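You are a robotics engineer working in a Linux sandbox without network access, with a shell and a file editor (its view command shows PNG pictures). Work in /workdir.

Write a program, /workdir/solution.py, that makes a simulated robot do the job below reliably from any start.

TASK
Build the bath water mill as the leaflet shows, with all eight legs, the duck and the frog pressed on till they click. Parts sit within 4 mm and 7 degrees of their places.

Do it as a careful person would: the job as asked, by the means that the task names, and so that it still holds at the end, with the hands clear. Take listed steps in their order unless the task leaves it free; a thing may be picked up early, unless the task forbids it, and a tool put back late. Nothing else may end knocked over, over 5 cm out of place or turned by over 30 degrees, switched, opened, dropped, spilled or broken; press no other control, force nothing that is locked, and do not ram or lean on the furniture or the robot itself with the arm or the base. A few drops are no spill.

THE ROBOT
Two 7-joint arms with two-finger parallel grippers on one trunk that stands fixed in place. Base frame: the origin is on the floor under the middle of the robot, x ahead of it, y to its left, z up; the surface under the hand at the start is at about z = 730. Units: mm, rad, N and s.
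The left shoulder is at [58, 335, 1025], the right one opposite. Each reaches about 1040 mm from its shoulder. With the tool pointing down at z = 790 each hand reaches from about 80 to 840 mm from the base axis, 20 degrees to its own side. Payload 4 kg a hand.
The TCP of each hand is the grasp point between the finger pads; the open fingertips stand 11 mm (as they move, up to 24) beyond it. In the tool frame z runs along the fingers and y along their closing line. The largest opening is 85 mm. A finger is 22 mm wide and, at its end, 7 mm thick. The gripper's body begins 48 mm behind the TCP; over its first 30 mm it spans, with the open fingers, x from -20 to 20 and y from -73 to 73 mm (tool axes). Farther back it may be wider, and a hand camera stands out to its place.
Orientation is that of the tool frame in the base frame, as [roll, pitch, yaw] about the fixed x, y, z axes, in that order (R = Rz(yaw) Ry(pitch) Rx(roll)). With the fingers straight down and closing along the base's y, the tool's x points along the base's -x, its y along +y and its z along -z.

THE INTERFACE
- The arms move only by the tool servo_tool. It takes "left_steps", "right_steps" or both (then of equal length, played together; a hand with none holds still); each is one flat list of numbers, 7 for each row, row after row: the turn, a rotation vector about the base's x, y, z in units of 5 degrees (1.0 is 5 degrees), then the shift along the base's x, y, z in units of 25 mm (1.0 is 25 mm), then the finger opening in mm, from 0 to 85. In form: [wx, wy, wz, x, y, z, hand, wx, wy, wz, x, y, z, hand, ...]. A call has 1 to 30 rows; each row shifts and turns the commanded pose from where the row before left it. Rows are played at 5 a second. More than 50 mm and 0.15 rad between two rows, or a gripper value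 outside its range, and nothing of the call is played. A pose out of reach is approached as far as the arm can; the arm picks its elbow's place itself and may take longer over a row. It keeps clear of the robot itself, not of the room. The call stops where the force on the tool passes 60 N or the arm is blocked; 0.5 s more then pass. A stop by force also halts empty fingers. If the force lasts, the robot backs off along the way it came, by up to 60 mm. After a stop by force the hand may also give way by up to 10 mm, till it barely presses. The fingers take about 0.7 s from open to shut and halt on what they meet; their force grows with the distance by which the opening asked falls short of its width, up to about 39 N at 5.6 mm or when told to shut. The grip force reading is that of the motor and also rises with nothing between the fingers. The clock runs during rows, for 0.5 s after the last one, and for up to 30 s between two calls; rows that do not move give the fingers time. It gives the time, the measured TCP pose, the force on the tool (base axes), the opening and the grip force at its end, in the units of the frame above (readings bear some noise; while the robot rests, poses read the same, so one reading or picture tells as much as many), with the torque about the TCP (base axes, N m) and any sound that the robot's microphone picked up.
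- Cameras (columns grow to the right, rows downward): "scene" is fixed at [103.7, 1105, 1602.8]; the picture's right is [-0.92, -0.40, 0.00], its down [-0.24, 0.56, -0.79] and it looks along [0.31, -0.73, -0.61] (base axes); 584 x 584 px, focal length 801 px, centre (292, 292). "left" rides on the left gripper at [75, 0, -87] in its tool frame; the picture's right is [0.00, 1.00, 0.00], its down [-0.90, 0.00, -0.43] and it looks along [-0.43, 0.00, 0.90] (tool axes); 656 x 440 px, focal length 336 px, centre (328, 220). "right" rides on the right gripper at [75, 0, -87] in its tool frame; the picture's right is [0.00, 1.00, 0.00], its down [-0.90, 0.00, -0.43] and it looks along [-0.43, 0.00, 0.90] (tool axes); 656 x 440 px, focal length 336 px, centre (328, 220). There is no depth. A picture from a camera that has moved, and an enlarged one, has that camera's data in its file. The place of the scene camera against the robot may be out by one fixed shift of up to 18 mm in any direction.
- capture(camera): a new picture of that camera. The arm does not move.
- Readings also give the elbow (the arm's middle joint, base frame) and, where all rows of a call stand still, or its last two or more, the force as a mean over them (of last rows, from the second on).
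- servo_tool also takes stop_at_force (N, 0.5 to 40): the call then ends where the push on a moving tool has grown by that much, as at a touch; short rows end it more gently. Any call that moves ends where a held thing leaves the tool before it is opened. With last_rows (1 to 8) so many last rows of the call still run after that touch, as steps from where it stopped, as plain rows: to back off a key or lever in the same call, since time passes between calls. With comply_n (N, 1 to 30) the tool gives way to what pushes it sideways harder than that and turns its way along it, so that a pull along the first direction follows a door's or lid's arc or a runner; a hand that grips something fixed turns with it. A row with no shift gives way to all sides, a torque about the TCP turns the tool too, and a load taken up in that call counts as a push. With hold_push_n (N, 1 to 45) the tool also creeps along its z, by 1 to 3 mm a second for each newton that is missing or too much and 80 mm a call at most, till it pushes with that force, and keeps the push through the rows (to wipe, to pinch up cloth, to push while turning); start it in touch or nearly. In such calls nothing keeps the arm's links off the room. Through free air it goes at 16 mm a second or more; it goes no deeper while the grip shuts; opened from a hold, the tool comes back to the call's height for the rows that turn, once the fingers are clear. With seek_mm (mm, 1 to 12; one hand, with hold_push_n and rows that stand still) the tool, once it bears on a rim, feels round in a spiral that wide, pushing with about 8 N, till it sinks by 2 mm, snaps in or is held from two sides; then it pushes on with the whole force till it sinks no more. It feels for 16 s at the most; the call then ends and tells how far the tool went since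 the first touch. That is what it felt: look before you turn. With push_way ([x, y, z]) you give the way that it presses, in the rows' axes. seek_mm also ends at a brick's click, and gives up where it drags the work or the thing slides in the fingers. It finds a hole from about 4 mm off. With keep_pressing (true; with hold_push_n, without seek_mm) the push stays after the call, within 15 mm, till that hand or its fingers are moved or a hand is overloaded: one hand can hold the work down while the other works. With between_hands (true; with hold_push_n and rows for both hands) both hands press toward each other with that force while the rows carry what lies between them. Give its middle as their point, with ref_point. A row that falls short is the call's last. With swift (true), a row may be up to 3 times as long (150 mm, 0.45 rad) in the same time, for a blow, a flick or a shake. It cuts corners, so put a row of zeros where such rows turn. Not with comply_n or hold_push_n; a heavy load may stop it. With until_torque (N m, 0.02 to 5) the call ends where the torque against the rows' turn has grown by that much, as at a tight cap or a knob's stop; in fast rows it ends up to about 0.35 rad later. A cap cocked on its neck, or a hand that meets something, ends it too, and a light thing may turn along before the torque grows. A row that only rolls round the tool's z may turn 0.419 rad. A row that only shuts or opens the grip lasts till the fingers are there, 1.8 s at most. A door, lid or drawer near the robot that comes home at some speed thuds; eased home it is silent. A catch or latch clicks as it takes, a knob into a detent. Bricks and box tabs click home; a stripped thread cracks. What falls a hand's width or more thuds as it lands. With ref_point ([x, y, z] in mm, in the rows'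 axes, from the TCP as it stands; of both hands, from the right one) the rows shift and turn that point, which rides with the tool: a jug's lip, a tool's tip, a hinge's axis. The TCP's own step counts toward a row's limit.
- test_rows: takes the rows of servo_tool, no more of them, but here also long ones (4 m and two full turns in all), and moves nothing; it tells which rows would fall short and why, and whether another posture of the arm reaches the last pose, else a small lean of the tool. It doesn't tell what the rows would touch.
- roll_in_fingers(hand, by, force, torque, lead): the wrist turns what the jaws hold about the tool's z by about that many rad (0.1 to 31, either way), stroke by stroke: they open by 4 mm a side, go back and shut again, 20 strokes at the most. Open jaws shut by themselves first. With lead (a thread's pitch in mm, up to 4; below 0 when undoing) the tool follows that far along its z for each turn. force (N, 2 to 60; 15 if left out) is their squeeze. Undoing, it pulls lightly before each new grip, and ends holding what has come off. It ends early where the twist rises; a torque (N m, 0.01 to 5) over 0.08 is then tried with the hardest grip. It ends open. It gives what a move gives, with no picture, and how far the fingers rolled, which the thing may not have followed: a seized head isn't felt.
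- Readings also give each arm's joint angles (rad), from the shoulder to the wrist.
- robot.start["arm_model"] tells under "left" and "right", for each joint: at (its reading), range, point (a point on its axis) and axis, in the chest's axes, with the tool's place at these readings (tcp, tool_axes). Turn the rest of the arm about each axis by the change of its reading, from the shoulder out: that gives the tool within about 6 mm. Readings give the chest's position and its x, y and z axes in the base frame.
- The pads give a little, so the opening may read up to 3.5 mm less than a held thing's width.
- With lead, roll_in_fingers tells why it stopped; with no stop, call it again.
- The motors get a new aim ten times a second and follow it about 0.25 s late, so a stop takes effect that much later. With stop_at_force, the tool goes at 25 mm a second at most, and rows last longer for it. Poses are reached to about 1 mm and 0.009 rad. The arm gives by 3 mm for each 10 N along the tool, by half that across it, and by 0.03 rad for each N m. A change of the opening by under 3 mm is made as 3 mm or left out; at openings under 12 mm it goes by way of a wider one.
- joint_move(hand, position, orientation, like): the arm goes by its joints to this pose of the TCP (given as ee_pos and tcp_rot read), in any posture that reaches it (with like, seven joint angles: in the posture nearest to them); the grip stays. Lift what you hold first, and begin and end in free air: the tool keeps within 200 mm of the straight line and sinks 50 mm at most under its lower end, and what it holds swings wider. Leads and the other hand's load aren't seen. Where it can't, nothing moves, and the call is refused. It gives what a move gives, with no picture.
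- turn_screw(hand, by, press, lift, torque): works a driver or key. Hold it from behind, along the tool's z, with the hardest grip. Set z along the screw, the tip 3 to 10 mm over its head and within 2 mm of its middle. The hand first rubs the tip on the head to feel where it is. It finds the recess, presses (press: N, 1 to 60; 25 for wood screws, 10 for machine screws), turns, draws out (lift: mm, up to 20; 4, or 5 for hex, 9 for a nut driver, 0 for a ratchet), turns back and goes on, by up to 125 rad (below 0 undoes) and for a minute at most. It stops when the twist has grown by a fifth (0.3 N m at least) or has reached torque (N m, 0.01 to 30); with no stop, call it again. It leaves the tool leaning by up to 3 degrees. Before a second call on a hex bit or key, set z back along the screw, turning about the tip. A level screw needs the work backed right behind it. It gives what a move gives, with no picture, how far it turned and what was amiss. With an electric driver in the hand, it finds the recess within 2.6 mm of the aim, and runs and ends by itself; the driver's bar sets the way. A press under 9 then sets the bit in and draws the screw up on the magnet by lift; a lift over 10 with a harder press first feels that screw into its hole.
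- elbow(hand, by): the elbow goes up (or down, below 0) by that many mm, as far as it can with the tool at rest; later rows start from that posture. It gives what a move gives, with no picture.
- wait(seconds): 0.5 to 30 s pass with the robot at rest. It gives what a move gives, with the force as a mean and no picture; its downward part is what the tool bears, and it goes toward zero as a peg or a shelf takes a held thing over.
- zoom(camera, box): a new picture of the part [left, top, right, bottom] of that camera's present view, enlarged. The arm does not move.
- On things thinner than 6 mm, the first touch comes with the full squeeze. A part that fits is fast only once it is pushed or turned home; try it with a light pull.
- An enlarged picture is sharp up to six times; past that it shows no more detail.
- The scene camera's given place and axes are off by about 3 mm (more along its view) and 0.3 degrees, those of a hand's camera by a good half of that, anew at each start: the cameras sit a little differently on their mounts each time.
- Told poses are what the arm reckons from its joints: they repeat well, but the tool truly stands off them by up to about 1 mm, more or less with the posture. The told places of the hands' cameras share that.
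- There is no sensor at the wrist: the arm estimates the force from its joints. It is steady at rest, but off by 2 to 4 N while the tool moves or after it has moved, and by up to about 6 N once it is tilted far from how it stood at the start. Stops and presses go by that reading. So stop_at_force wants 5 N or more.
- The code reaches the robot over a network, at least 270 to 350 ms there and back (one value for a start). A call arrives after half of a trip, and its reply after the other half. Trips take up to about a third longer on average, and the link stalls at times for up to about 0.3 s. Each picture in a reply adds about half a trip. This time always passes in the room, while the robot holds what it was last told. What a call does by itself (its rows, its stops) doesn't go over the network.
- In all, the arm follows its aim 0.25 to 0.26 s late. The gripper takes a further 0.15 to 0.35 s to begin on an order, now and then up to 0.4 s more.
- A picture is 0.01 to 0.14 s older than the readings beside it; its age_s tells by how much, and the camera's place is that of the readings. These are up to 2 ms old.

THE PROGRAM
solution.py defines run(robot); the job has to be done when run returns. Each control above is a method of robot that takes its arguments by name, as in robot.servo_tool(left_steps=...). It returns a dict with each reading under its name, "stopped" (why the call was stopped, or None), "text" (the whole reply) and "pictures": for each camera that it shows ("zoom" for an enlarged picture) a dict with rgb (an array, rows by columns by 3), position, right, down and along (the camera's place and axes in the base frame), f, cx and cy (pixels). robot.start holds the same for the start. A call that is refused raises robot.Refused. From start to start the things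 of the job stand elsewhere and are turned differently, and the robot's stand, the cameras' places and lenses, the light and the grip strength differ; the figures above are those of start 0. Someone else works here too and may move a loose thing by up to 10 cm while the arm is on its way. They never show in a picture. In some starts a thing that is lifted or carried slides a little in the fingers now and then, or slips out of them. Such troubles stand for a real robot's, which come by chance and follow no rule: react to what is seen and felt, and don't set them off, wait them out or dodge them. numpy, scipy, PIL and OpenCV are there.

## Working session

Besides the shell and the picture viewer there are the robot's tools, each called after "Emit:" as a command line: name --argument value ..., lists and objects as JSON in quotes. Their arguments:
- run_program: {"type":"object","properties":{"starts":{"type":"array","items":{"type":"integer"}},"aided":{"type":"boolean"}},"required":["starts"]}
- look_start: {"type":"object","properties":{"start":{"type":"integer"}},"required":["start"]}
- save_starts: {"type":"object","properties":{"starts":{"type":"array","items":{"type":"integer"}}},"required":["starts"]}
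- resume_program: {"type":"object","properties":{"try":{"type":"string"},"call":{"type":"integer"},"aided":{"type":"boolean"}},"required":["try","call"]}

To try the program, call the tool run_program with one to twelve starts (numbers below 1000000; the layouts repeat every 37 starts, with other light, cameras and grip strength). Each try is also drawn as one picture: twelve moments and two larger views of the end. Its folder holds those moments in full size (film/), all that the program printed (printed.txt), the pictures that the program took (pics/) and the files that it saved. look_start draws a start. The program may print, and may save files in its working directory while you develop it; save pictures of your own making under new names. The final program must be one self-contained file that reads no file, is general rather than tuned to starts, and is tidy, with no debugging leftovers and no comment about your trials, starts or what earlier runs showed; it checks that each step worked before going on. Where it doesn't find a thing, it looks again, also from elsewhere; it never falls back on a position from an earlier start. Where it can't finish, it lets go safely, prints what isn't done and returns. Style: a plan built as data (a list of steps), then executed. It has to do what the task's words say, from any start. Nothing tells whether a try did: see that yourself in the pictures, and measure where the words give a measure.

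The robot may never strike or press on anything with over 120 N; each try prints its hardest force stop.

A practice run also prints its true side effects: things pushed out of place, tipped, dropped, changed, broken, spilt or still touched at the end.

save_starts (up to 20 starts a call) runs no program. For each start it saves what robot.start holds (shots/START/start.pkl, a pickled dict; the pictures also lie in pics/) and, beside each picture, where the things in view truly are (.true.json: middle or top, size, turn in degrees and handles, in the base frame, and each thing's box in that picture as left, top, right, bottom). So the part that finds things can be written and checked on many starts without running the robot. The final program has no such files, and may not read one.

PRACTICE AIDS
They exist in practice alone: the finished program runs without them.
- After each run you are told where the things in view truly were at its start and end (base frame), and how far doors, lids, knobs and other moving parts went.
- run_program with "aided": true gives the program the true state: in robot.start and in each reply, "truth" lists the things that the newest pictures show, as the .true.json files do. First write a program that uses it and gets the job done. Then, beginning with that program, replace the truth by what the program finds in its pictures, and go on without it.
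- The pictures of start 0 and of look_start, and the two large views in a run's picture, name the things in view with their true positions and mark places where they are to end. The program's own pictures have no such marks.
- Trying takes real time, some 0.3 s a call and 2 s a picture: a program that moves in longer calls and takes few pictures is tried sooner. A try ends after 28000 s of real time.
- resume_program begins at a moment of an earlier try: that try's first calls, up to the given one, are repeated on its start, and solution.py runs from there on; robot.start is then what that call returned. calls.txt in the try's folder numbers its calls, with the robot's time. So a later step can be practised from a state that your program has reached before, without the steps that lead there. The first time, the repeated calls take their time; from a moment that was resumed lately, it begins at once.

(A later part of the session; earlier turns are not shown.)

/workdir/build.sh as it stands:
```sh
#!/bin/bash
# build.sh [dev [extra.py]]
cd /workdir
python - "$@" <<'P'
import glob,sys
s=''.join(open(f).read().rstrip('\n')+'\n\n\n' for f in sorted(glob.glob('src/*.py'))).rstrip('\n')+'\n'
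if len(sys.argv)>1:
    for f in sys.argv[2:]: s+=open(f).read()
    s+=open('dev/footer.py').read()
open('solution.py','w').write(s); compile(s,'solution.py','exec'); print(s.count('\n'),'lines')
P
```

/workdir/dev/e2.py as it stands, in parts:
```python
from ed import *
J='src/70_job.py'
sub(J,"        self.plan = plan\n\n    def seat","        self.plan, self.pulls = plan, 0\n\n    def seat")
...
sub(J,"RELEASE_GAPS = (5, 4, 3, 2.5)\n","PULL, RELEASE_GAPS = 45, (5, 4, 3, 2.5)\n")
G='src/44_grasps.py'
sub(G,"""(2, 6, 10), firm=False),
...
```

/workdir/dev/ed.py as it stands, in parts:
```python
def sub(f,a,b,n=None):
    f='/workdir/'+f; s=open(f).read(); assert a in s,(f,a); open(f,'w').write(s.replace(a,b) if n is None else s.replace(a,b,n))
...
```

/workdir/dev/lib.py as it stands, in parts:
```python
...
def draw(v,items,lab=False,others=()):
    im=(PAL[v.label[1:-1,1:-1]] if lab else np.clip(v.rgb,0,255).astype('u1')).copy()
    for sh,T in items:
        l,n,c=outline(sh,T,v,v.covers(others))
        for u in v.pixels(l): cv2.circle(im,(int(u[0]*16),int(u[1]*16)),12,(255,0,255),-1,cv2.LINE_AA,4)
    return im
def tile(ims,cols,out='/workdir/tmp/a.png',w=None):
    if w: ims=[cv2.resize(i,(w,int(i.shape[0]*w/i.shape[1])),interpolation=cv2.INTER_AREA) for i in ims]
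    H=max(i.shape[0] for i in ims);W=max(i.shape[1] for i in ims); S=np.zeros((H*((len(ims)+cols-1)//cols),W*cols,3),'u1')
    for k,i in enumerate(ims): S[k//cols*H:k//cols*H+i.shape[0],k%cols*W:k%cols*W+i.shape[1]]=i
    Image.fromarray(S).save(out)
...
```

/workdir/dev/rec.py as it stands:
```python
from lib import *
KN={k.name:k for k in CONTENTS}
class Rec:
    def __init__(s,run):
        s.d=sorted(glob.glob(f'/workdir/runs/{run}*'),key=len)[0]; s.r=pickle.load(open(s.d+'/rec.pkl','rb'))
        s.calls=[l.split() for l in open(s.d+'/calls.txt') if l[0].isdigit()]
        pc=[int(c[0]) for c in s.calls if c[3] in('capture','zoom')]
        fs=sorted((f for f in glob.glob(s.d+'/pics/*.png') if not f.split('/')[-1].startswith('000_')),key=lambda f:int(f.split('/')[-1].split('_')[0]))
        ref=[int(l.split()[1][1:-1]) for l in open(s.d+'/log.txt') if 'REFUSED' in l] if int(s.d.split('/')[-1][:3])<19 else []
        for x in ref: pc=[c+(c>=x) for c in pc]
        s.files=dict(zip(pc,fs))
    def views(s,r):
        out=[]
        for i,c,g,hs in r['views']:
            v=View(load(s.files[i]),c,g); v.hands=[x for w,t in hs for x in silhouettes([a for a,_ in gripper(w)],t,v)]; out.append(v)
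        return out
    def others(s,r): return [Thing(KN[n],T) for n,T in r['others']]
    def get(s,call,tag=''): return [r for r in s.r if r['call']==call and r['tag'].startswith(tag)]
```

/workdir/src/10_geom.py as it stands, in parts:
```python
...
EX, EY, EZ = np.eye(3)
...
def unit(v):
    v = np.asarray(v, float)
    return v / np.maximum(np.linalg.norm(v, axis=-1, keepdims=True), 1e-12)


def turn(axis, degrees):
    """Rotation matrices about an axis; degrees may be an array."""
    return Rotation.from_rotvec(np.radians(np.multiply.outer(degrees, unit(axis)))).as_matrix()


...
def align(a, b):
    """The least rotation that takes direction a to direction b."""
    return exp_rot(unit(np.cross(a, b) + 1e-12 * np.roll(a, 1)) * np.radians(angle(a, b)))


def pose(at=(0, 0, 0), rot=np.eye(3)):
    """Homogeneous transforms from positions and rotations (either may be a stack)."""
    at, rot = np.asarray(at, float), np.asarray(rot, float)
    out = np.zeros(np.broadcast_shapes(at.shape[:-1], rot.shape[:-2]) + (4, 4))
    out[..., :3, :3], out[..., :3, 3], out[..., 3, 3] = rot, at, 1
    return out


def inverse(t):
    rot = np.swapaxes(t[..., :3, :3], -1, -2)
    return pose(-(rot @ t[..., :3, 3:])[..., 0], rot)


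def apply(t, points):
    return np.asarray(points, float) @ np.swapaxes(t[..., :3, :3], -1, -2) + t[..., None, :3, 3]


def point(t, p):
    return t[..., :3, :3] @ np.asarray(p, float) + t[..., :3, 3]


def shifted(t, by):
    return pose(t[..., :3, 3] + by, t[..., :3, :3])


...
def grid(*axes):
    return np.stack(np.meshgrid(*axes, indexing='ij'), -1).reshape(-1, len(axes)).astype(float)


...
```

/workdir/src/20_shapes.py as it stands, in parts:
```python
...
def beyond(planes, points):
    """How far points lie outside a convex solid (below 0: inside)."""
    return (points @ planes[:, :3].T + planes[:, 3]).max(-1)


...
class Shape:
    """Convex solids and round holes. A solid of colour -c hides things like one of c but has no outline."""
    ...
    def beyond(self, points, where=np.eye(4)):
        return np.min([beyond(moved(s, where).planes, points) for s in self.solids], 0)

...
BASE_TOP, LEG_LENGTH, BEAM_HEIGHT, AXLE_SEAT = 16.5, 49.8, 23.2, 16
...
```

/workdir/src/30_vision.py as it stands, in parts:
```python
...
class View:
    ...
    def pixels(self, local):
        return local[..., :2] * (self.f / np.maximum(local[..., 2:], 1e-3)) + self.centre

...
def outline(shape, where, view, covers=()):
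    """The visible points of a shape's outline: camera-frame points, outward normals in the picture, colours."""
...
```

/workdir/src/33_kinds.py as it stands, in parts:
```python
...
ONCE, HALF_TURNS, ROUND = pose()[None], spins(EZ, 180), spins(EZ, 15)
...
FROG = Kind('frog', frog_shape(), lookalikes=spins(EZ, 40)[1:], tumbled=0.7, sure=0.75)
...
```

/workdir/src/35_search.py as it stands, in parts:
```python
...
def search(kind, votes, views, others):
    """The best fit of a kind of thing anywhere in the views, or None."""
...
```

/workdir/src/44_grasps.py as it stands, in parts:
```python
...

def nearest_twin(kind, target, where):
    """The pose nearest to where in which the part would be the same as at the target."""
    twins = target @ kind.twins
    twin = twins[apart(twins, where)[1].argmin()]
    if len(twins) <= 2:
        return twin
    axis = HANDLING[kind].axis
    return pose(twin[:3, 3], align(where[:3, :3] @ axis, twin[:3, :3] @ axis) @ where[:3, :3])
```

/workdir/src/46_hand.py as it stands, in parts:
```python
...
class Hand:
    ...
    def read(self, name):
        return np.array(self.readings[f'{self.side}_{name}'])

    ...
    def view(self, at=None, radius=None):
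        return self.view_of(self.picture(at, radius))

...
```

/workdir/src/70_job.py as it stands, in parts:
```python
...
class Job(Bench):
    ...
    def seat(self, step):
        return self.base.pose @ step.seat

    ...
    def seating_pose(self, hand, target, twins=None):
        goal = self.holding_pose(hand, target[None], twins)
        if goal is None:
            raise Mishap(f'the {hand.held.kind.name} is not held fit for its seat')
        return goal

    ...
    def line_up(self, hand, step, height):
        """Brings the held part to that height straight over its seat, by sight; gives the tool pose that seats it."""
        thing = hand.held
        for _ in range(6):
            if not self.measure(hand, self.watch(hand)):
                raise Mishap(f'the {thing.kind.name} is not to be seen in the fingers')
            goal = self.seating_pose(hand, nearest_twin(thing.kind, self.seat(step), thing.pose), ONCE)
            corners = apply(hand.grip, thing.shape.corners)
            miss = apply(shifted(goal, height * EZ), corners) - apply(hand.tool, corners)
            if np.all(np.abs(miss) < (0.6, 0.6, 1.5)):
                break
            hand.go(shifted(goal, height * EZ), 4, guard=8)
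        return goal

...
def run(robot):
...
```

View /workdir/tmp/a.png

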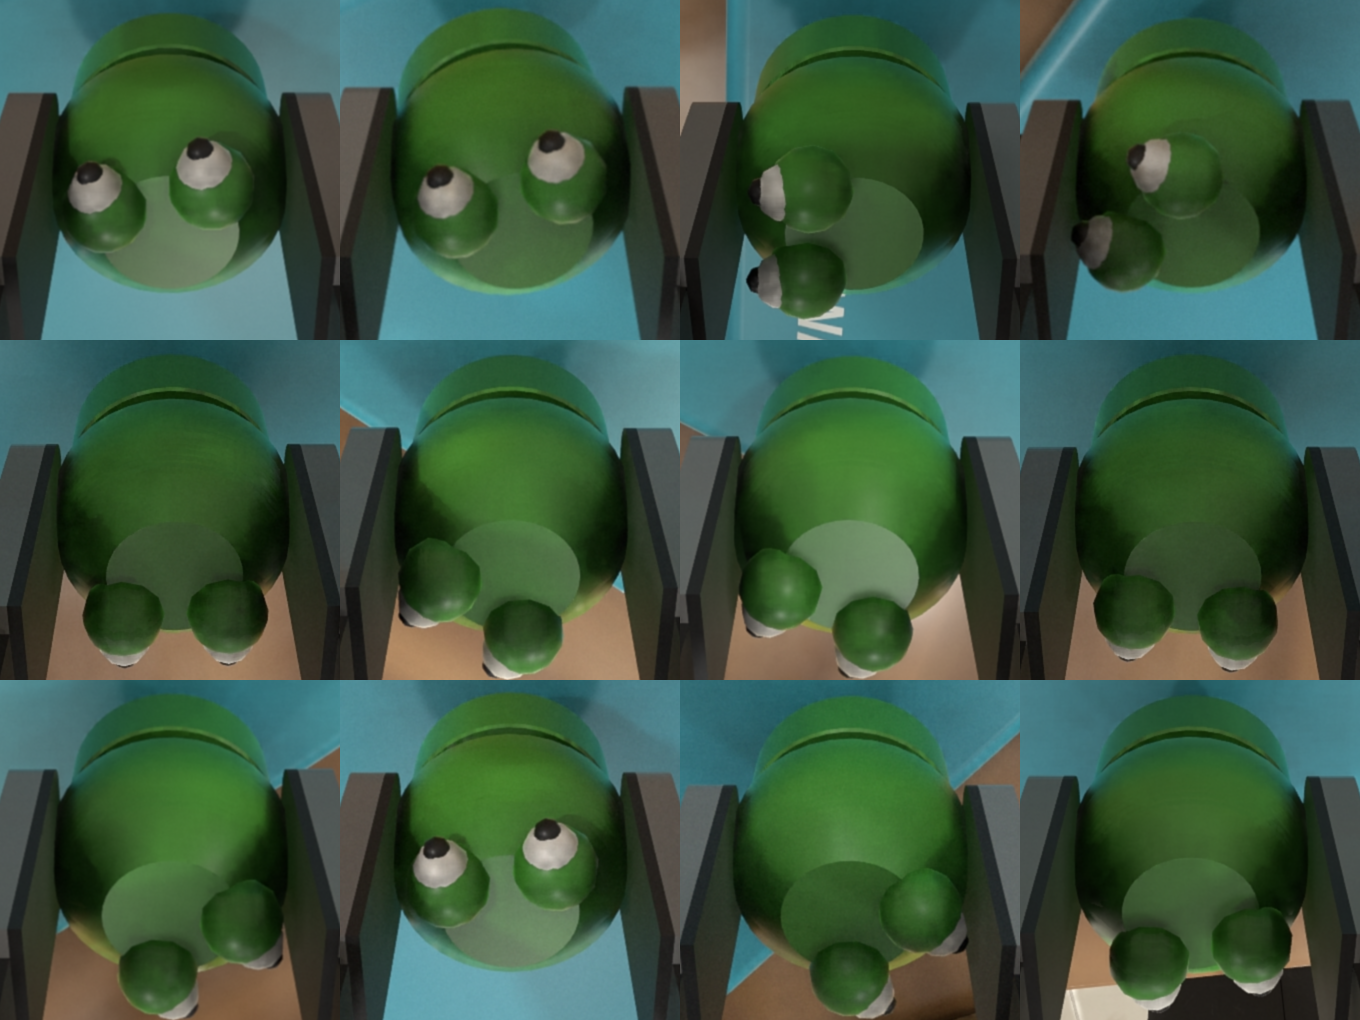

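```bash
cd /workdir/dev && sed -n '1,100p' ../src/10_geom.py | grep -n "^def " ; cat > ../tmp/eye.py <<'E'
import sys; sys.path.insert(0,'/workdir/dev')
from rec import *
EYES=Shape(FROG.shape.solids[2:])
def facing(shape, where, view, cap=0.05, sig=1.0, dbg=False):
    shade = cv2.GaussianBlur(np.log(view.rgb + 8), (0, 0), sig)
    slopes = np.stack(np.gradient(shade, axis=(1, 0)), -1)
    scale = view.f / point(inverse(view.camera) @ where, shape.middle)[2]
    shifts = grid(*[np.arange(-2.4, 2.5, 0.2) * scale] * 2)
    local, normal, col = outline(shape, where, view)
    degrees, scores = np.arange(-16, 16.1, 0.5), []
    for d in degrees:
        local, normal, _ = outline(shape, where @ pose(rot=turn(EZ, d)), view)
        u, v = np.clip(view.pixels(local) + shifts[:, None] + 0.5, 0, view.size - 1).astype(int).T
        across = np.linalg.norm(np.sum(slopes[v, u] * normal[:, None, None], -1), axis=-1)
        scores.append(np.tanh(across / cap).mean(0).max())
    scores=np.array(scores); w=np.exp((scores-scores.max())/0.01)
    return w@degrees/w.sum(), scores.max(), scores.min()
if __name__=='__main__':
  yaw=lambda D:np.degrees(np.arctan2(D[1,0]-D[0,1],D[0,0]+D[1,1]))
  def one(run):
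    Rr=Rec(run.split('/')[-1]); R=[r for r in Rr.r if r['kind']=='frog']; i=0; out=[]
    while i<len(R):
        if not R[i]['tag'].startswith('measure'): i+=1; continue
        j=i
        while j<len(R) and R[j]['tag'].startswith('measure'): j+=1
        M=R[i:j]; nxt=R[j:j+3]; pre=R[i-1]; i=j
        if len(nxt)>=2 and len(M)>=4 and nxt[0]['tag'].startswith('inspect') and nxt[0]['pose'][2,2]>.98 and nxt[0]['start'][2,2]>.98:
            g=lambda r,T=None:r['views'][0][1][:3,:3].T@(r['pose'] if T is None else T)[:3,:3]
            last=g(M[-1]); ref=yaw(nxt[0]['start'][:3,:3].T@nxt[0]['pose'][:3,:3]); e=lambda G:yaw(last.T@G)-ref
            row=[e(g(M[0],M[0]['start'])),e(g(M[-3]))]; sc=[]
            t=time.time()
            for r in (M[1],M[-2]):
                d,a,b=facing(EYES,r['pose'],Rr.views(r)[0]); row.append(e(g(r))+d); sc+=[a,b]
            d,a,b=facing(EYES,nxt[1]['pose'],Rr.views(nxt[1])[0]); row.append(d+yaw(nxt[0]['pose'][:3,:3].T@nxt[1]['pose'][:3,:3]))
            out.append((run.split('/')[-1],M[0]['call'],row,sc,time.time()-t))
    return out
  import multiprocessing as mp
  with mp.Pool(6) as p: O=sum(p.map(one,sorted(glob.glob('/workdir/runs/04[12]_start*'))),[])
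  for o in O: print(o[0],o[1],np.round(o[2],1),np.round(o[3],2),round(o[4],1))
  A=np.array([o[2] for o in O]); print('first seat eyeLift eyeSeat eyeConfirm'); print(A.mean(0),A.std(0),1.48*np.median(abs(A-np.median(A,0)),0),'lift-seat',(A[:,2]-A[:,3]).std())
E
OMP_NUM_THREADS=1 python ../tmp/eye.py
```

```text
25:def unit(v):
30:def turn(axis, degrees):
35:def log_rot(rot):
39:def exp_rot(vec):
43:def angle(a, b):
48:def align(a, b):
53:def pose(at=(0, 0, 0), rot=np.eye(3)):
61:def inverse(t):
66:def apply(t, points):
70:def point(t, p):
74:def shifted(t, by):
78:def turned(t, rot, about):
82:def grid(*axes):
86:def spins(axis, step):
90:def product(a, b):
95:def apart(a, b):
041_start12 53 [ 0.6  0.5  1.5  0.3 -0.1] [0.94 0.66 0.9  0.7 ] 5.1
041_start12 160 [ 0.4 -0.6 -1.1  2.6 -1.3] [0.83 0.74 0.84 0.67] 4.5
041_start12 202 [-0.2  1.  -0.4 -0.8  0.2] [0.88 0.66 0.91 0.7 ] 5.8
041_start12 250 [ 0.5 -0.1 -0.5 -1.  -0.6] [0.86 0.64 0.9  0.73] 4.7
041_start17 156 [-0.1 -0.9 -2.5 -3.1  0.4] [0.86 0.71 0.92 0.76] 6.5
041_start17 199 [0.1 0.  0.3 2.9 0.8] [0.86 0.64 0.91 0.69] 5.9
041_start17 244 [-0.9 -0.8 -1.2 -0.5  2.6] [0.87 0.67 0.85 0.63] 5.7
041_start18 54 [-0.1  0.8  0.   0.8 -1.3] [0.83 0.61 0.92 0.64] 4.0
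041_start18 97 [-0.6  0.7  0.4  0.5 -0.9] [0.84 0.62 0.9  0.63] 4.3
041_start18 136 [ 1.6 -0.4  1.2  0.2 -0.4] [0.8  0.6  0.83 0.6 ] 4.0
041_start18 189 [0.  0.2 0.1 0.9 0.7] [0.92 0.65 0.88 0.65] 3.6
041_start18 231 [1.  1.4 0.8 0.6 0.5] [0.89 0.65 0.89 0.67] 4.4
041_start21 91 [ 0.2 -0.2 -0.7 -0.7  0.7] [0.82 0.6  0.87 0.67] 3.0
041_start21 146 [ 1.4  1.  -1.3  0.6  0.7] [0.91 0.7  0.89 0.7 ] 4.6
041_start21 194 [-0.  -0.3  1.   0.2 -0. ] [0.86 0.68 0.83 0.6 ] 5.0
041_start21 235 [ 0.3  1.  -0.2  1.4  1. ] [0.86 0.68 0.83 0.67] 3.6
041_start21 278 [-1.9 -3.  -0.1  0.  -0.7] [0.86 0.58 0.83 0.61] 4.8
041_start22 54 [ 2.7  8.2  1.  -1.6  0.8] [0.89 0.65 0.87 0.63] 5.2
041_start22 116 [-1.7 -0.8 -0.5 -1.1  0.1] [0.85 0.7  0.82 0.61] 4.3
041_start22 160 [ 0.1  1.3  1.3  0.3 -0.8] [0.9  0.63 0.81 0.59] 3.3
041_start22 200 [ 0.3  0.4  0.8 -0.3  0.3] [0.86 0.64 0.88 0.63] 5.1
041_start22 248 [ 0.8  1.3  0.8  2.1 -0.2] [0.86 0.66 0.92 0.7 ] 4.3
041_start25 82 [-2.1 -0.7 -2.6 -1.5 -0.6] [0.87 0.66 0.93 0.69] 3.5
041_start25 128 [1.7 0.6 0.5 0.8 0.7] [0.86 0.63 0.9  0.64] 5.2
041_start25 170 [9.3 4.8 9.3 3.7 2. ] [0.87 0.64 0.88 0.63] 5.6
041_start25 218 [-1.3 -4.  -0.5 -0.9  0.4] [0.84 0.6  0.87 0.62] 5.3
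042_start12 53 [-0.2 -0.9 -0.2 -0.5 -0.9] [0.94 0.67 0.89 0.61] 4.4
042_start12 98 [ 5.1  4.9  5.   1.8 -0. ] [0.93 0.7  0.9  0.74] 3.2
042_start12 152 [ 0.6  0.2 -1.2  1.3 -1.5] [0.92 0.67 0.93 0.68] 3.5
042_start12 200 [ 0.6  1.5 -0.8 -0.1  0.2] [0.86 0.61 0.84 0.61] 5.0
042_start12 252 [-2.1 -0.6 -0.6 -0.6 -0.8] [0.9  0.65 0.9  0.68] 3.9
042_start17 126 [ 0.1 -2.2 -1.  -2.8  1. ] [0.9  0.74 0.92 0.81] 6.5
042_start17 184 [-0.5 -3.6 -0.5 -1.  -0.4] [0.83 0.55 0.84 0.64] 3.5
042_start17 227 [0.2 1.4 0.3 3.1 0.3] [0.85 0.65 0.84 0.63] 3.2
042_start17 277 [ 1.2 -0.4  2.6  4.2 -1.1] [0.89 0.61 0.91 0.64] 5.0
042_start18 54 [1.  2.1 1.5 1.8 1.1] [0.87 0.62 0.87 0.62] 3.7
042_start18 108 [ 0.5  0.6  0.4  0.4 -1.2] [0.85 0.61 0.88 0.64] 5.1
042_start18 154 [ 0.3  0.3  0.1 -0.3 -0. ] [0.87 0.65 0.86 0.64] 5.9
042_start18 196 [-1.9 -0.1 -1.4 -1.  -2.2] [0.88 0.64 0.9  0.67] 3.7
042_start18 238 [-0.9 -0.7 -0.8 -1.3 -0.5] [0.87 0.62 0.88 0.64] 3.4
042_start21 92 [-0.5 -0.4 -1.5 -0.5  0. ] [0.81 0.6  0.87 0.67] 5.6
042_start21 146 [-0.2  0.6  0.8 -0.5  0.2] [0.91 0.68 0.87 0.69] 4.5
042_start21 190 [-1.3 -0.9 -1.2 -1.2 -1. ] [0.84 0.61 0.88 0.65] 5.3
042_start21 242 [-0.4  0.7  0.2 -0.8 -0.4] [0.8  0.57 0.82 0.56] 4.3
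042_start21 285 [ 1.3  3.1 -0.5 -0.1  0.7] [0.83 0.61 0.84 0.57] 2.2
042_start22 54 [ 0.6  1.1 -1.1 -0.6  0.2] [0.88 0.65 0.93 0.63] 4.5
042_start22 112 [-0.3 -1.3  1.1 -0.9  0.4] [0.81 0.64 0.84 0.64] 5.6
042_start22 160 [0.8 1.2 1.3 0.5 0.6] [0.91 0.72 0.91 0.7 ] 4.5
042_start22 205 [ 0.9  1.3 -0.5  2.3 -0. ] [0.85 0.66 0.91 0.7 ] 4.3
042_start22 251 [-1.  -0.7  0.5 -0.2 -0.5] [0.86 0.67 0.88 0.66] 2.7
042_start25 82 [ 1.9  1.4 -2.3 -1.4 -0.7] [0.89 0.65 0.87 0.64] 4.3
042_start25 143 [0.2 0.4 1.8 1.1 1.8] [0.94 0.68 0.93 0.68] 6.2
042_start25 189 [-0.9 -3.4 -0.9 -1.   0.2] [0.82 0.6  0.85 0.61] 5.6
042_start25 233 [ 1.6 -0.3 -0.3  1.   0.1] [0.91 0.69 0.9  0.64] 3.6
first seat eyeLift eyeSeat eyeConfirm
[0.35 0.32 0.15 0.17 0.01] [1.74 1.96 1.79 1.48 0.88] [0.96 1.29 1.28 1.23 0.9 ] lift-seat 1.539944243918764
```

```bash
cd /workdir/dev && cat > ../tmp/eye_data.py <<'E'
import sys; sys.path.insert(0,'/workdir/dev')
from rec import *
yaw=lambda D:np.degrees(np.arctan2(D[1,0]-D[0,1],D[0,0]+D[1,1]))
def data(run):
    Rr=Rec(run.split('/')[-1]); R=[r for r in Rr.r if r['kind']=='frog']; i=0; out=[]
    while i<len(R):
        if not R[i]['tag'].startswith('measure'): i+=1; continue
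        j=i
        while j<len(R) and R[j]['tag'].startswith('measure'): j+=1
        M=R[i:j]; nxt=R[j:j+3]; i=j
        if len(nxt)>=2 and len(M)>=4 and nxt[0]['tag'].startswith('inspect') and nxt[0]['pose'][2,2]>.98 and nxt[0]['start'][2,2]>.98:
            g=lambda r,T=None:r['views'][0][1][:3,:3].T@(r['pose'] if T is None else T)[:3,:3]
            last=g(M[-1]); ref=yaw(nxt[0]['start'][:3,:3].T@nxt[0]['pose'][:3,:3]); e=lambda G:yaw(last.T@G)-ref
            cases=[(Rr.views(r)[0],r['pose'],e(g(r))) for r in (M[1],M[-2])]
            cases.append((Rr.views(nxt[1])[0],nxt[1]['pose'],yaw(nxt[0]['pose'][:3,:3].T@nxt[1]['pose'][:3,:3])))
            out.append((run.split('/')[-1],M[0]['call'],cases))
    return out
D=sum(map(data,sorted(glob.glob('/workdir/runs/04[12]_start*'))),[])
D=[d for d in D if (d[0],d[1]) not in(('041_start25',170),('042_start12',98))]
import multiprocessing as mp
def evaluate(name,f):
    global _f; _f=f; t=time.time()
    with mp.Pool(8) as p: A=np.array(p.map(_one,range(len(D))))
    print(name,'std',A.std(0),'max',abs(A).max(0),'lift-seat',(A[:,0]-A[:,1]).std().round(2),round(time.time()-t),flush=True); return A
def _one(i): return [e+_f(T,v) for v,T,e in D[i][2]]
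E
cat > ../tmp/eye2.py <<'E'
exec(open('/workdir/tmp/eye_data.py').read())
cv2.setNumThreads(1)
def facing(shape, where, view, cap, sig, temp=0.01):
    shade = cv2.GaussianBlur(np.log(view.rgb + 8), (0, 0), sig)
    slopes = np.stack(np.gradient(shade, axis=(1, 0)), -1)
    scale = view.f / point(inverse(view.camera) @ where, shape.middle)[2]
    shifts = grid(*[np.arange(-14, 15)] * 2)
    local, normal, col = outline(shape, where, view)
    T=inverse(view.camera)@where; own=apply(inverse(T),local)
    degrees, scores = np.arange(-14, 14.1, 1), []
    for d in degrees:
        local, normal, _ = outline(shape, where @ pose(rot=turn(EZ, d)), view)
        u, v = np.clip(view.pixels(local) + shifts[:, None] + 0.5, 0, view.size - 1).astype(int).T
        across = np.linalg.norm(np.sum(slopes[v, u] * normal[:, None, None], -1), axis=-1)
        scores.append(np.tanh(across / cap).mean(0).max())
    scores=np.array(scores); w=np.exp((scores-scores.max())/(temp*np.ptp(scores)))
    return w@degrees/w.sum()
EYES=Shape(FROG.shape.solids[2:]); BALLS=Shape(FROG.shape.solids[2::2])
evaluate('none',lambda T,v:0)
for cap,sig,temp in((.05,1,.1),(.1,1,.1),(.2,1,.1),(.1,1.6,.1),(.1,.5,.1),(.1,1,.2),(.4,1,.15)):
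    evaluate((cap,sig,temp),lambda T,v:facing(EYES,T,v,cap,sig,temp))
E
nproc; OMP_NUM_THREADS=1 OPENBLAS_NUM_THREADS=1 python ../tmp/eye2.py
```

```text
2
none std [1.11 1.51 0.4 ] max [3.67 3.45 1.16] lift-seat 1.41 0
(0.05, 1, 0.1) std [1.1  1.86 0.76] max [2.72 8.86 2.06] lift-seat 1.73 22
(0.1, 1, 0.1) std [1.01 1.79 0.66] max [2.64 8.05 1.71] lift-seat 1.58 23
(0.2, 1, 0.1) std [1.07 1.69 0.61] max [3.38 6.67 1.58] lift-seat 1.45 22
(0.1, 1.6, 0.1) std [1.21 1.9  0.64] max [3.46 7.96 1.94] lift-seat 1.69 22
(0.1, 0.5, 0.1) std [0.96 1.73 0.61] max [2.36 7.71 1.73] lift-seat 1.51 23
(0.1, 1, 0.2) std [1.11 1.7  0.64] max [3.1  6.72 1.72] lift-seat 1.43 24
(0.4, 1, 0.15) std [1.38 1.66 0.62] max [6.34 5.39 1.72] lift-seat 1.46 24
```

```bash
cd /workdir/dev && python - <<'E'
s=open('../tmp/eye2.py').read().split("evaluate('none'")[0]
s+='''
A=evaluate('x',lambda T,v:facing(EYES,T,v,.1,.5,.1))
bad=np.argsort(-abs(A[:,1]-A[:,0])-abs(A[:,1]))[:6]; ims=[]
for i in bad:
    print(D[i][:2],A[i],[round(c[2],1) for c in D[i][2]])
    for k in (0,1):
        v,T,e=D[i][2][k]; im=draw(v,[(EYES,T@pose(rot=turn(EZ,A[i,k]-e)))])
        c=v.pixels(point(inverse(v.camera)@T,FROG.shape.middle)[None])[0].astype(int)
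        ims.append(cv2.copyMakeBorder(im,170,170,170,170,0)[c[1]:c[1]+340,c[0]:c[0]+340])
tile(ims,4)
'''
open('../tmp/eye3.py','w').write(s)
E
OMP_NUM_THREADS=1 python ../tmp/eye3.py
```

```text
x std [0.96 1.73 0.61] max [2.36 7.71 1.73] lift-seat 1.51 23
('041_start12', 160) [-0.39  7.71 -0.51] [np.float64(0.9), np.float64(1.1), np.float64(-0.0)]
('041_start22', 116) [-0.81 -3.38 -0.28] [np.float64(-0.3), np.float64(-2.2), np.float64(0.2)]
('042_start22', 205) [0.32 3.11 0.35] [np.float64(1.5), np.float64(1.8), np.float64(0.5)]
('042_start17', 227) [0.64 2.44 0.96] [np.float64(0.6), np.float64(1.6), np.float64(0.8)]
('042_start25', 82) [-2.36 -3.25 -0.49] [np.float64(-0.3), np.float64(0.4), np.float64(-0.4)]
('042_start21', 146) [ 0.41 -1.51  0.39] [np.float64(0.1), np.float64(-1.7), np.float64(-0.1)]
```

View /workdir/tmp/a.png

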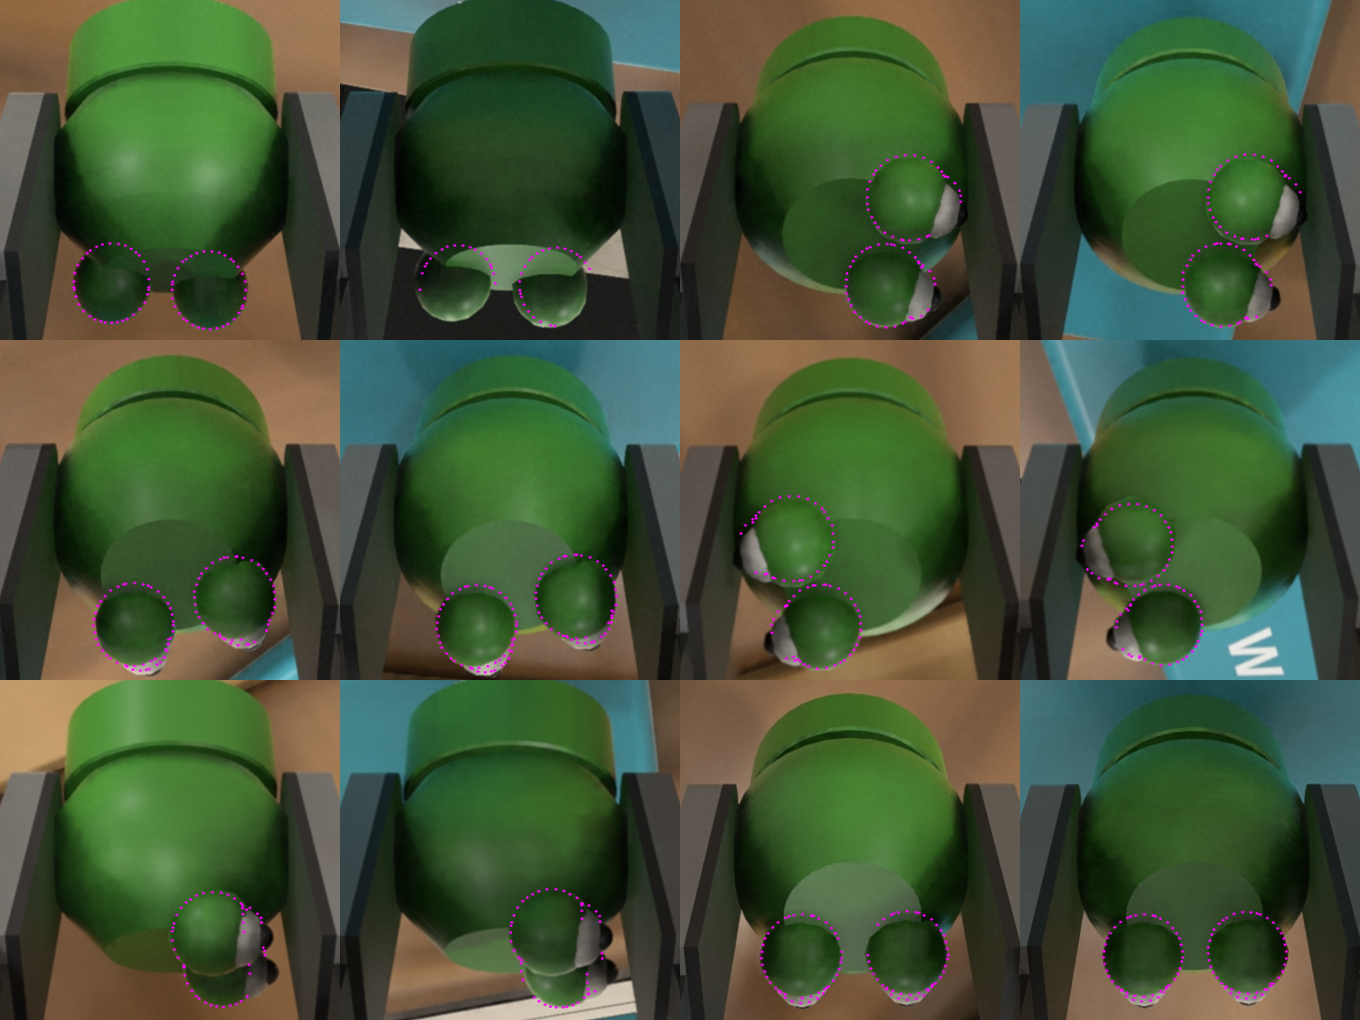

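```bash
cd /workdir/dev && sed -n '60,75p' ../src/20_shapes.py; cat > ../tmp/eye4.py <<'E'
exec(open('/workdir/tmp/eye_data.py').read())
cv2.setNumThreads(1)
def mk(p):
    return np.array([(x,s*p[0],z,r) for x,z,r in np.reshape(p[1:],(3,3)) for s in(-1,1)])
P0=np.array([7.03, 6.05,35.06,5.36, 9.0,35.2,3.6, 11.8,35.4,1.8])
BODY=Shape(FROG.shape.solids[:1])
def slopes_of(view,sig):
    if getattr(view,'sig',None)!=sig:
        view.sig=sig; view.sl=np.stack(np.gradient(cv2.GaussianBlur(np.log(view.rgb + 8), (0, 0), sig), axis=(1, 0)), -1)
    return view.sl
def rims(EY_,where,view):
    local=inverse(view.camera)@where
    ring=turn(EZ,np.arange(0,360,9))@EX
    centres=apply(local,EY_[:,:3]); rot=align(EZ,unit(centres.mean(0)))
    out=EY_[:,3,None,None]*(ring@rot.T)
    pts=centres[:,None]+out
    rays=apply(inverse(local),pts[:,:,None]-unit(pts)[:,:,None]*np.arange(0,24,1.)[:,None])
    hidden=(BODY.beyond(rays.reshape(-1,3),pose()).reshape(rays.shape[:3])<0).any(-1)|(np.linalg.norm(rays[...,None,:]-EY_[:,:3],axis=-1)<EY_[:,3]-.15).any((-1,-2))
    k,j=np.nonzero(~hidden)
    return local,k,out[k,j],ring[j,:2]
def facing(EY_,where,view,cap=.1,sig=.5,temp=.1,degrees=np.arange(-14,14.1,1),su=14,sv=14,pen=0,full=False):
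    slopes=slopes_of(view,sig); local,k,out,normal=rims(EY_,where,view)
    shifts=grid(np.arange(-su,su+1),np.arange(-sv,sv+1)); scores=[]
    for d in degrees:
        uv=view.pixels(apply(local@pose(rot=turn(EZ,d)),EY_[k,:3])+out)
        u,v=np.clip(uv+shifts[:,None]+.5,0,view.size-1).astype(int).T
        across=np.linalg.norm(np.sum(slopes[v,u]*normal[:,None,None],-1),axis=-1)
        scores.append(np.tanh(across/cap).mean(0)-pen*(shifts[:,0]/7)**2)
    S=np.array(scores); scores=S.max(1); w=np.exp((scores-scores.max())/(temp*np.ptp(scores)+1e-9))
    if full: return degrees[scores.argmax()],shifts[S[scores.argmax()].argmax()],scores.max()
    return w@degrees/w.sum()
if __name__=='__main__' and len(sys.argv)==1:
    evaluate('p0',lambda T,v:facing(mk(P0),T,v))
    C=[]
    for d in D:
        for v,T,e in d[2]:
            dg,sh,_=facing(mk(P0),T,v,full=True,degrees=np.arange(-6,6.1,1)); z=point(inverse(v.camera)@T,35*EZ)[2]
            C.append((v,shifted(T@pose(rot=turn(EZ,dg)),v.camera[:3,:3]@np.r_[sh*z/v.f,0])))
    C=C[::2]
    f=lambda p:np.mean([facing(mk(p),T,v,full=True,degrees=np.array([0]),su=2,sv=2)[2] for v,T in C])
    p=P0.copy(); best=f(p)
    for step in(.4,.2,.2,.1):
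        for i in range(len(p)):
            for s in(1,-1):
                while True:
                    q=p.copy(); q[i]+=s*step; x=f(q)
                    if x<=best: break
                    p,best=q,x
        print(p,best,flush=True)
    evaluate('p',lambda T,v:facing(mk(p),T,v))
E
OMP_NUM_THREADS=1 python ../tmp/eye4.py
```

```text
        self.middle = (self.corners.min(0) + self.corners.max(0)) / 2
        self.reach = np.linalg.norm(self.corners - self.middle, axis=1).max()

    def beyond(self, points, where=np.eye(4)):
        return np.min([beyond(moved(s, where).planes, points) for s in self.solids], 0)

    def skin(self):
        return np.concatenate([skin(s, 6) for s in self.solids])


def joined(members):
    """One shape from (shape, pose) pairs."""
    return Shape([moved(s, t) for shape, t in members for s in shape.solids],
                 [(c, apply(t, top), apply(t, bottom)) for shape, t in members for c, top, bottom in shape.holes])

p0 std [1.22 1.42 0.59] max [3.23 3.06 1.73] lift-seat 1.15 22
[ 7.03  6.05 34.26  5.36  9.4  35.2   3.6  11.8  35.4   1.8 ] 0.8734368356724439
[ 7.03  6.05 34.26  5.36  9.2  35.4   3.6  11.8  35.2   1.8 ] 0.8805437334159236
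[ 7.03  6.05 34.46  5.36  9.4  35.4   3.6  11.8  35.2   1.8 ] 0.8821557569103203
[ 7.03  6.15 34.36  5.36  9.3  35.5   3.6  11.8  35.2   1.8 ] 0.8843198668134835
p std [0.76 0.92 0.52] max [1.71 2.81 1.6 ] lift-seat 0.7 18
```

```bash
cd /workdir/dev && cat > ../tmp/eye5.py <<'E'
import sys; sys.argv.append('x')
exec(open('/workdir/tmp/eye4.py').read())
p=np.array([7.03,6.15,34.36,5.36,9.3,35.5,3.6,11.8,35.2,1.8])
for rnd in range(2):
    C=[]
    for d in D:
        for v,T,e in d[2][:2]:
            dg,sh,_=facing(mk(p),T,v,full=True,degrees=np.arange(-4,4.1,1)); z=point(inverse(v.camera)@T,35*EZ)[2]
            C.append((v,shifted(T@pose(rot=turn(EZ,dg)),v.camera[:3,:3]@np.r_[sh*z/v.f,0])))
    C=C[rnd::2]+C[1-rnd::6]
    f=lambda p:np.mean([facing(mk(p),T,v,full=True,degrees=np.array([0]),su=2,sv=2)[2] for v,T in C])
    best=f(p)
    for step in(.2,.1):
        for i in range(len(p)):
            for s in(1,-1):
                while True:
                    q=p.copy(); q[i]+=s*step; x=f(q)
                    if x<=best: break
                    p,best=q,x
    print(p,best,flush=True)
evaluate('p',lambda T,v:facing(mk(p),T,v))
for kw in (dict(cap=.2),dict(cap=.05),dict(sig=1),dict(temp=.2),dict(pen=.02),dict(pen=.06)):
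    evaluate(kw,lambda T,v:facing(mk(p),T,v,**kw))
for off in(-9,9):
    evaluate(off,lambda T,v:off+facing(mk(p),T@pose(rot=turn(EZ,off)),v,degrees=np.arange(-18,18.1)))
E
OMP_NUM_THREADS=1 timeout 570 python ../tmp/eye5.py
```

```text
[ 7.03  6.15 34.36  5.36  9.3  35.5   3.6  11.8  35.2   1.8 ] 0.9112444236658224
[ 7.03  6.15 34.36  5.36  9.3  35.5   3.6  11.8  35.2   1.8 ] 0.9091270398172493
p std [0.76 0.92 0.52] max [1.71 2.81 1.6 ] lift-seat 0.7 22
{'cap': 0.2} std [0.8  0.92 0.5 ] max [1.94 2.8  1.45] lift-seat 0.7 22
{'cap': 0.05} std [0.79 0.92 0.54] max [2.09 2.67 1.7 ] lift-seat 0.69 21
{'sig': 1} std [0.79 0.96 0.54] max [1.77 2.67 1.5 ] lift-seat 0.78 21
{'temp': 0.2} std [0.85 1.08 0.54] max [1.75 3.05 1.64] lift-seat 0.72 21
{'pen': 0.02} std [0.76 0.92 0.51] max [1.62 2.81 1.56] lift-seat 0.65 22
{'pen': 0.06} std [0.77 0.94 0.49] max [1.6  2.82 1.5 ] lift-seat 0.63 23
-9 std [0.77 0.94 0.49] max [1.79 2.36 1.6 ] lift-seat 0.7 28
9 std [0.81 0.96 0.51] max [2.11 3.03 1.56] lift-seat 0.67 29
```

```bash
cd /workdir/dev && cat ed.py && sed -n 25,60p ../src/10_geom.py && python - <<'E'
from ed import sub
sub('44_grasps','''def nearest_twin(kind''','''def frog_by_its_eyes(where, view):
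    """The frog's pose, turned about its axis till the rims of its eyes lie on edges of whatever colour.

    Its round body can roll between the pads, which its outline hardly shows.
    """
    local, centres, radii = inverse(view.camera) @ where, FROG_EYES[:, :3], FROG_EYES[:, 3]
    ring = turn(EZ, np.arange(0, 360, 9)) @ EX
    spokes = radii[:, None, None] * ring @ align(EZ, unit(point(local, centres.mean(0)))).T
    rims = (apply(local, centres)[:, None] + spokes)[:, :, None]
    rays = apply(inverse(local), rims - unit(rims) * np.arange(24)[:, None])
    hidden = (np.linalg.norm(rays[..., None, :] - centres, axis=-1) < radii - 0.15).any(-1)
    hidden |= beyond(FROG.shape.solids[0].planes, rays) < 0
    eye, spoke = np.nonzero(~hidden.any(-1))
    slopes = np.stack(np.gradient(np.log(view.rgb + 8), axis=(1, 0)), -1)
    shifts, degrees, scores = grid(*[np.arange(-14, 15)] * 2), np.arange(-18, 19), []
    for each in pose(rot=turn(EZ, degrees)):
        uv = view.pixels(apply(local @ each, centres[eye]) + spokes[eye, spoke])
        u, v = np.clip(uv + shifts[:, None] + 0.5, 0, view.size - 1).astype(int).T
        across = np.linalg.norm(np.sum(slopes[v, u] * ring[spoke, None, None, :2], -1), axis=-1)
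        scores.append(np.tanh(10 * across).mean(0).max())
    weights = np.exp(10 * (scores - np.max(scores)) / (np.ptp(scores) + 1e-6))
    return where @ pose(rot=turn(EZ, np.average(degrees, weights=weights)))


def nearest_twin(kind''')
sub('70_job','''            goal = self.seating_pose(hand, nearest_twin(thing.kind, self.seat(step), thing.pose), ONCE)
''','''            if thing.kind is FROG:
                thing.pose = frog_by_its_eyes(thing.pose, hand.view(thing.middle, 32))
                hand.grip = inverse(hand.tool) @ thing.pose
            goal = self.seating_pose(hand, nearest_twin(thing.kind, self.seat(step), thing.pose), ONCE)
''')
E
grep -n "FROG_STUD" -B6 -A4 ../src/20_shapes.py | head -40
```

```text
def sub(f,a,b,n=None):
    f='/workdir/'+f; s=open(f).read(); assert a in s,(f,a); open(f,'w').write(s.replace(a,b) if n is None else s.replace(a,b,n))
def cut(f,a,b,new=''):
    f='/workdir/'+f; s=open(f).read(); i=s.index(a); j=s.index(b,i+1); open(f,'w').write(s[:i]+new+s[j:])
def unit(v):
    v = np.asarray(v, float)
    return v / np.maximum(np.linalg.norm(v, axis=-1, keepdims=True), 1e-12)


def turn(axis, degrees):
    """Rotation matrices about an axis; degrees may be an array."""
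    return Rotation.from_rotvec(np.radians(np.multiply.outer(degrees, unit(axis)))).as_matrix()


def log_rot(rot):
    return Rotation.from_matrix(rot).as_rotvec()


def exp_rot(vec):
    return Rotation.from_rotvec(vec).as_matrix()


def angle(a, b):
    """Angle between two directions in degrees."""
    return np.degrees(np.arccos(np.clip(np.sum(unit(a) * unit(b), -1), -1, 1)))


def align(a, b):
    """The least rotation that takes direction a to direction b."""
    return exp_rot(unit(np.cross(a, b) + 1e-12 * np.roll(a, 1)) * np.radians(angle(a, b)))


def pose(at=(0, 0, 0), rot=np.eye(3)):
    """Homogeneous transforms from positions and rotations (either may be a stack)."""
    at, rot = np.asarray(at, float), np.asarray(rot, float)
    out = np.zeros(np.broadcast_shapes(at.shape[:-1], rot.shape[:-2]) + (4, 4))
    out[..., :3, :3], out[..., :3, 3], out[..., 3, 3] = rot, at, 1
    return out


75-
76-
77-BASE_TOP, LEG_LENGTH, BEAM_HEIGHT, AXLE_SEAT = 16.5, 49.8, 23.2, 16
78-DECK_THICKNESS, PEDESTAL, HOPPER_STEM = 6.8, 24.5, 15
79-SPAN, BEAM_GAP, NOTCH, HOPPER_HOLE, CENTRE_LINE = 95, 36, 42.5, 58, 20
80-CORNERS = [(x, y) for x in (-SPAN, SPAN) for y in (-BEAM_GAP, BEAM_GAP)]
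81:FROG_STUD, LETTERING = (-50, -52), grid(np.arange(0, 81, 2), np.arange(-60, -49, 2), [BASE_TOP])
82-
83-
84-def base_shape():
85-    slab = np.concatenate([ball((5.6,) * 3, at) for at in grid((-114.4, 114.4), (-69.4, 69.4), (7.6, 10.8))])
86:    studs = [stud(BASE_TOP, x, y + CENTRE_LINE) for x, y in CORNERS] + [stud(BASE_TOP, *FROG_STUD)]
87-    return Shape([(TEAL, c) for c in [slab] + studs])
88-
89-
90-def leg_shape(colour):Traceback (most recent call last):
  File "<stdin>", line 2, in <module>
  File "/workdir/dev/ed.py", line 2, in sub
    f='/workdir/'+f; s=open(f).read(); assert a in s,(f,a); open(f,'w').write(s.replace(a,b) if n is None else s.replace(a,b,n))
                       ~~~~^^^
FileNotFoundError: [Errno 2] No such file or directory: '/workdir/44_grasps'
```

```bash
cd /workdir/dev && python - <<'E'
from ed import sub
sub('src/44_grasps.py','''def nearest_twin(kind''','''def frog_by_its_eyes(where, view):
    """The frog's pose, turned about its axis till the rims of its eyes lie on edges of whatever colour.

    Its round body can roll between the pads, which its outline hardly shows.
    """
    local, centres, radii = inverse(view.camera) @ where, FROG_EYES[:, :3], FROG_EYES[:, 3]
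    ring = turn(EZ, np.arange(0, 360, 9)) @ EX
    spokes = radii[:, None, None] * ring @ align(EZ, point(local, centres.mean(0))).T
    rims = (apply(local, centres)[:, None] + spokes)[:, :, None]
    rays = apply(inverse(local), rims - unit(rims) * np.arange(24)[:, None])
    hidden = (np.linalg.norm(rays[..., None, :] - centres, axis=-1) < radii - 0.15).any(-1)
    hidden |= beyond(FROG.shape.solids[0].planes, rays) < 0
    eye, spoke = np.nonzero(~hidden.any(-1))
    if len(eye) < len(ring):
        return where
    slopes = np.stack(np.gradient(np.log(view.rgb + 8), axis=(1, 0)), -1)
    shifts, degrees, scores = grid(*[np.arange(-14, 15)] * 2), np.arange(-18, 19), []
    for each in pose(rot=turn(EZ, degrees)):
        uv = view.pixels(apply(local @ each, centres[eye]) + spokes[eye, spoke])
        u, v = np.clip(uv + shifts[:, None] + 0.5, 0, view.size - 1).astype(int).T
        across = np.linalg.norm(np.sum(slopes[v, u] * ring[spoke, None, None, :2], -1), axis=-1)
        scores.append(np.tanh(10 * across).mean(0).max())
    weights = np.exp(10 * (scores - np.max(scores)) / (np.ptp(scores) + 1e-6))
    return where @ pose(rot=turn(EZ, np.average(degrees, weights=weights)))


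def nearest_twin(kind''')
sub('src/70_job.py','''            goal = self.seating_pose(hand, nearest_twin(thing.kind, self.seat(step), thing.pose), ONCE)
''','''            if thing.kind is FROG:
                thing.pose = frog_by_its_eyes(thing.pose, hand.view(thing.middle, 32))
                hand.grip = inverse(hand.tool) @ thing.pose
            goal = self.seating_pose(hand, nearest_twin(thing.kind, self.seat(step), thing.pose), ONCE)
''')
sub('src/20_shapes.py','''np.arange(-60, -49, 2), [BASE_TOP])
''','''np.arange(-60, -49, 2), [BASE_TOP])
FROG_EYES = np.array([(x, y, z, radius) for y in (-7.03, 7.03)  # each has a ball, a white and a pupil
                      for x, z, radius in ((6.15, 34.4, 5.36), (9.3, 35.5, 3.6), (11.8, 35.2, 1.8))])
''')
E
cat > ../tmp/eye6.py <<'E'
exec(open('/workdir/tmp/eye_data.py').read())
cv2.setNumThreads(1)
f=lambda T,v:yaw(T[:3,:3].T@frog_by_its_eyes(T,v)[:3,:3])
evaluate('prod',f)
for run,calls in(('026_start77',(787,795,798,801)),('040_start308',(853,859,865,871,874))):
    R=Rec(run)
    for c in calls:
        r=R.get(c,'measure')[0]; t=time.time(); print(run,c,round(f(r['pose'],R.views(r)[0]),1),'fit turned',round(yaw(r['start'][:3,:3].T@r['pose'][:3,:3]),1),round(time.time()-t,2))
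E
OMP_NUM_THREADS=1 python ../tmp/eye6.py
```

```text
prod std [0.81 0.98 0.51] max [2.04 3.04 1.67] lift-seat 0.68 27
026_start77 787 0.1 fit turned 0.3 0.28
026_start77 795 -2.7 fit turned 1.9 0.32
026_start77 798 -8.2 fit turned -1.9 0.32
026_start77 801 -8.9 fit turned -1.3 0.32
040_start308 853 0.5 fit turned 0.8 0.34
040_start308 859 6.0 fit turned -0.4 0.35
040_start308 865 5.3 fit turned -0.1 0.33
040_start308 871 4.8 fit turned 0.4 0.31
040_start308 874 6.1 fit turned -1.9 0.33
```

```bash
cd /workdir && rm -rf old/src_ctx12a; cp -r src old/src_ctx12a; python - <<'E'
import re,glob,collections,numpy as np
D=collections.defaultdict(list)
for f in glob.glob('runs/0[234]*_start*/log.txt'):
    n=int(f.split('/')[1][:3])
    if n<26: continue
    for l in open(f):
        m=re.search(r'DONE (.*) local .* err \[\s*([\d.]+)\s+([\d.]+)\s*\]',l)
        if m: D[m[1]].append((float(m[2]),float(m[3]),f.split('/')[1]))
for k,v in D.items():
    a=np.array([x[:2] for x in v]); print(k,len(v),'p50',np.median(a,0),'p99',np.percentile(a,99,axis=0).round(1),'max',a.max(0),v[a[:,0].argmax()][2],v[a[:,1].argmax()][2])
E
sed -n 1,24p src/10_geom.py; ./build.sh dev
```

```text
red leg 285 p50 [1.2 0.8] p99 [4.  4.7] max [4.5 5.2] 027_start98 027_start98
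beam 137 p50 [0.5 0.6] p99 [1.8 2.9] max [1.9 3.5] 040_start302 033_start68
orange wheel 64 p50 [1.5 0.3] p99 [2.5 0.8] max [2.6 0.9] 037_start235 040_start311
pink wheel 67 p50 [1.1 0.3] p99 [2.4 0.7] max [2.4 0.8] 037_start214 033_start71
green leg 261 p50 [0.7 0.5] p99 [2.5 2.5] max [2.9 2.7] 030_start35 037_start232
deck 60 p50 [1.  0.2] p99 [1.5 0.4] max [1.6 0.4] 026_start90 033_start102
hopper 120 p50 [1.4 1.2] p99 [2.6 2.8] max [2.8 3. ] 026_start88 033_start101
frog 58 p50 [1.   2.95] p99 [2.6 5.4] max [3.1 5.7] 037_start232 037_start232
duck 56 p50 [1.75 0.8 ] p99 [2.7 2.2] max [3.  2.3] 027_start113 037_start214
"""Builds the bath water mill.

The job is a list of steps (PLAN). Things are found by fitting the outlines of their shapes to the hand cameras'
pictures. For each step the robot picks a hand and a grasp, regrasping or making room where it must, lines the part
up with its seat by sight, lowers or presses it home, and looks whether it sits there. Units: mm, N and degrees.
"""
import contextlib
import copy
import functools
import itertools
from collections import Counter, namedtuple

import cv2
import numpy as np
from scipy import ndimage
from scipy.spatial import ConvexHull
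from scipy.spatial.transform import Rotation

# ---------------------------------------------------------------- geometry

EX, EY, EZ = np.eye(3)
TABLE = 730.0


2262 lines
```

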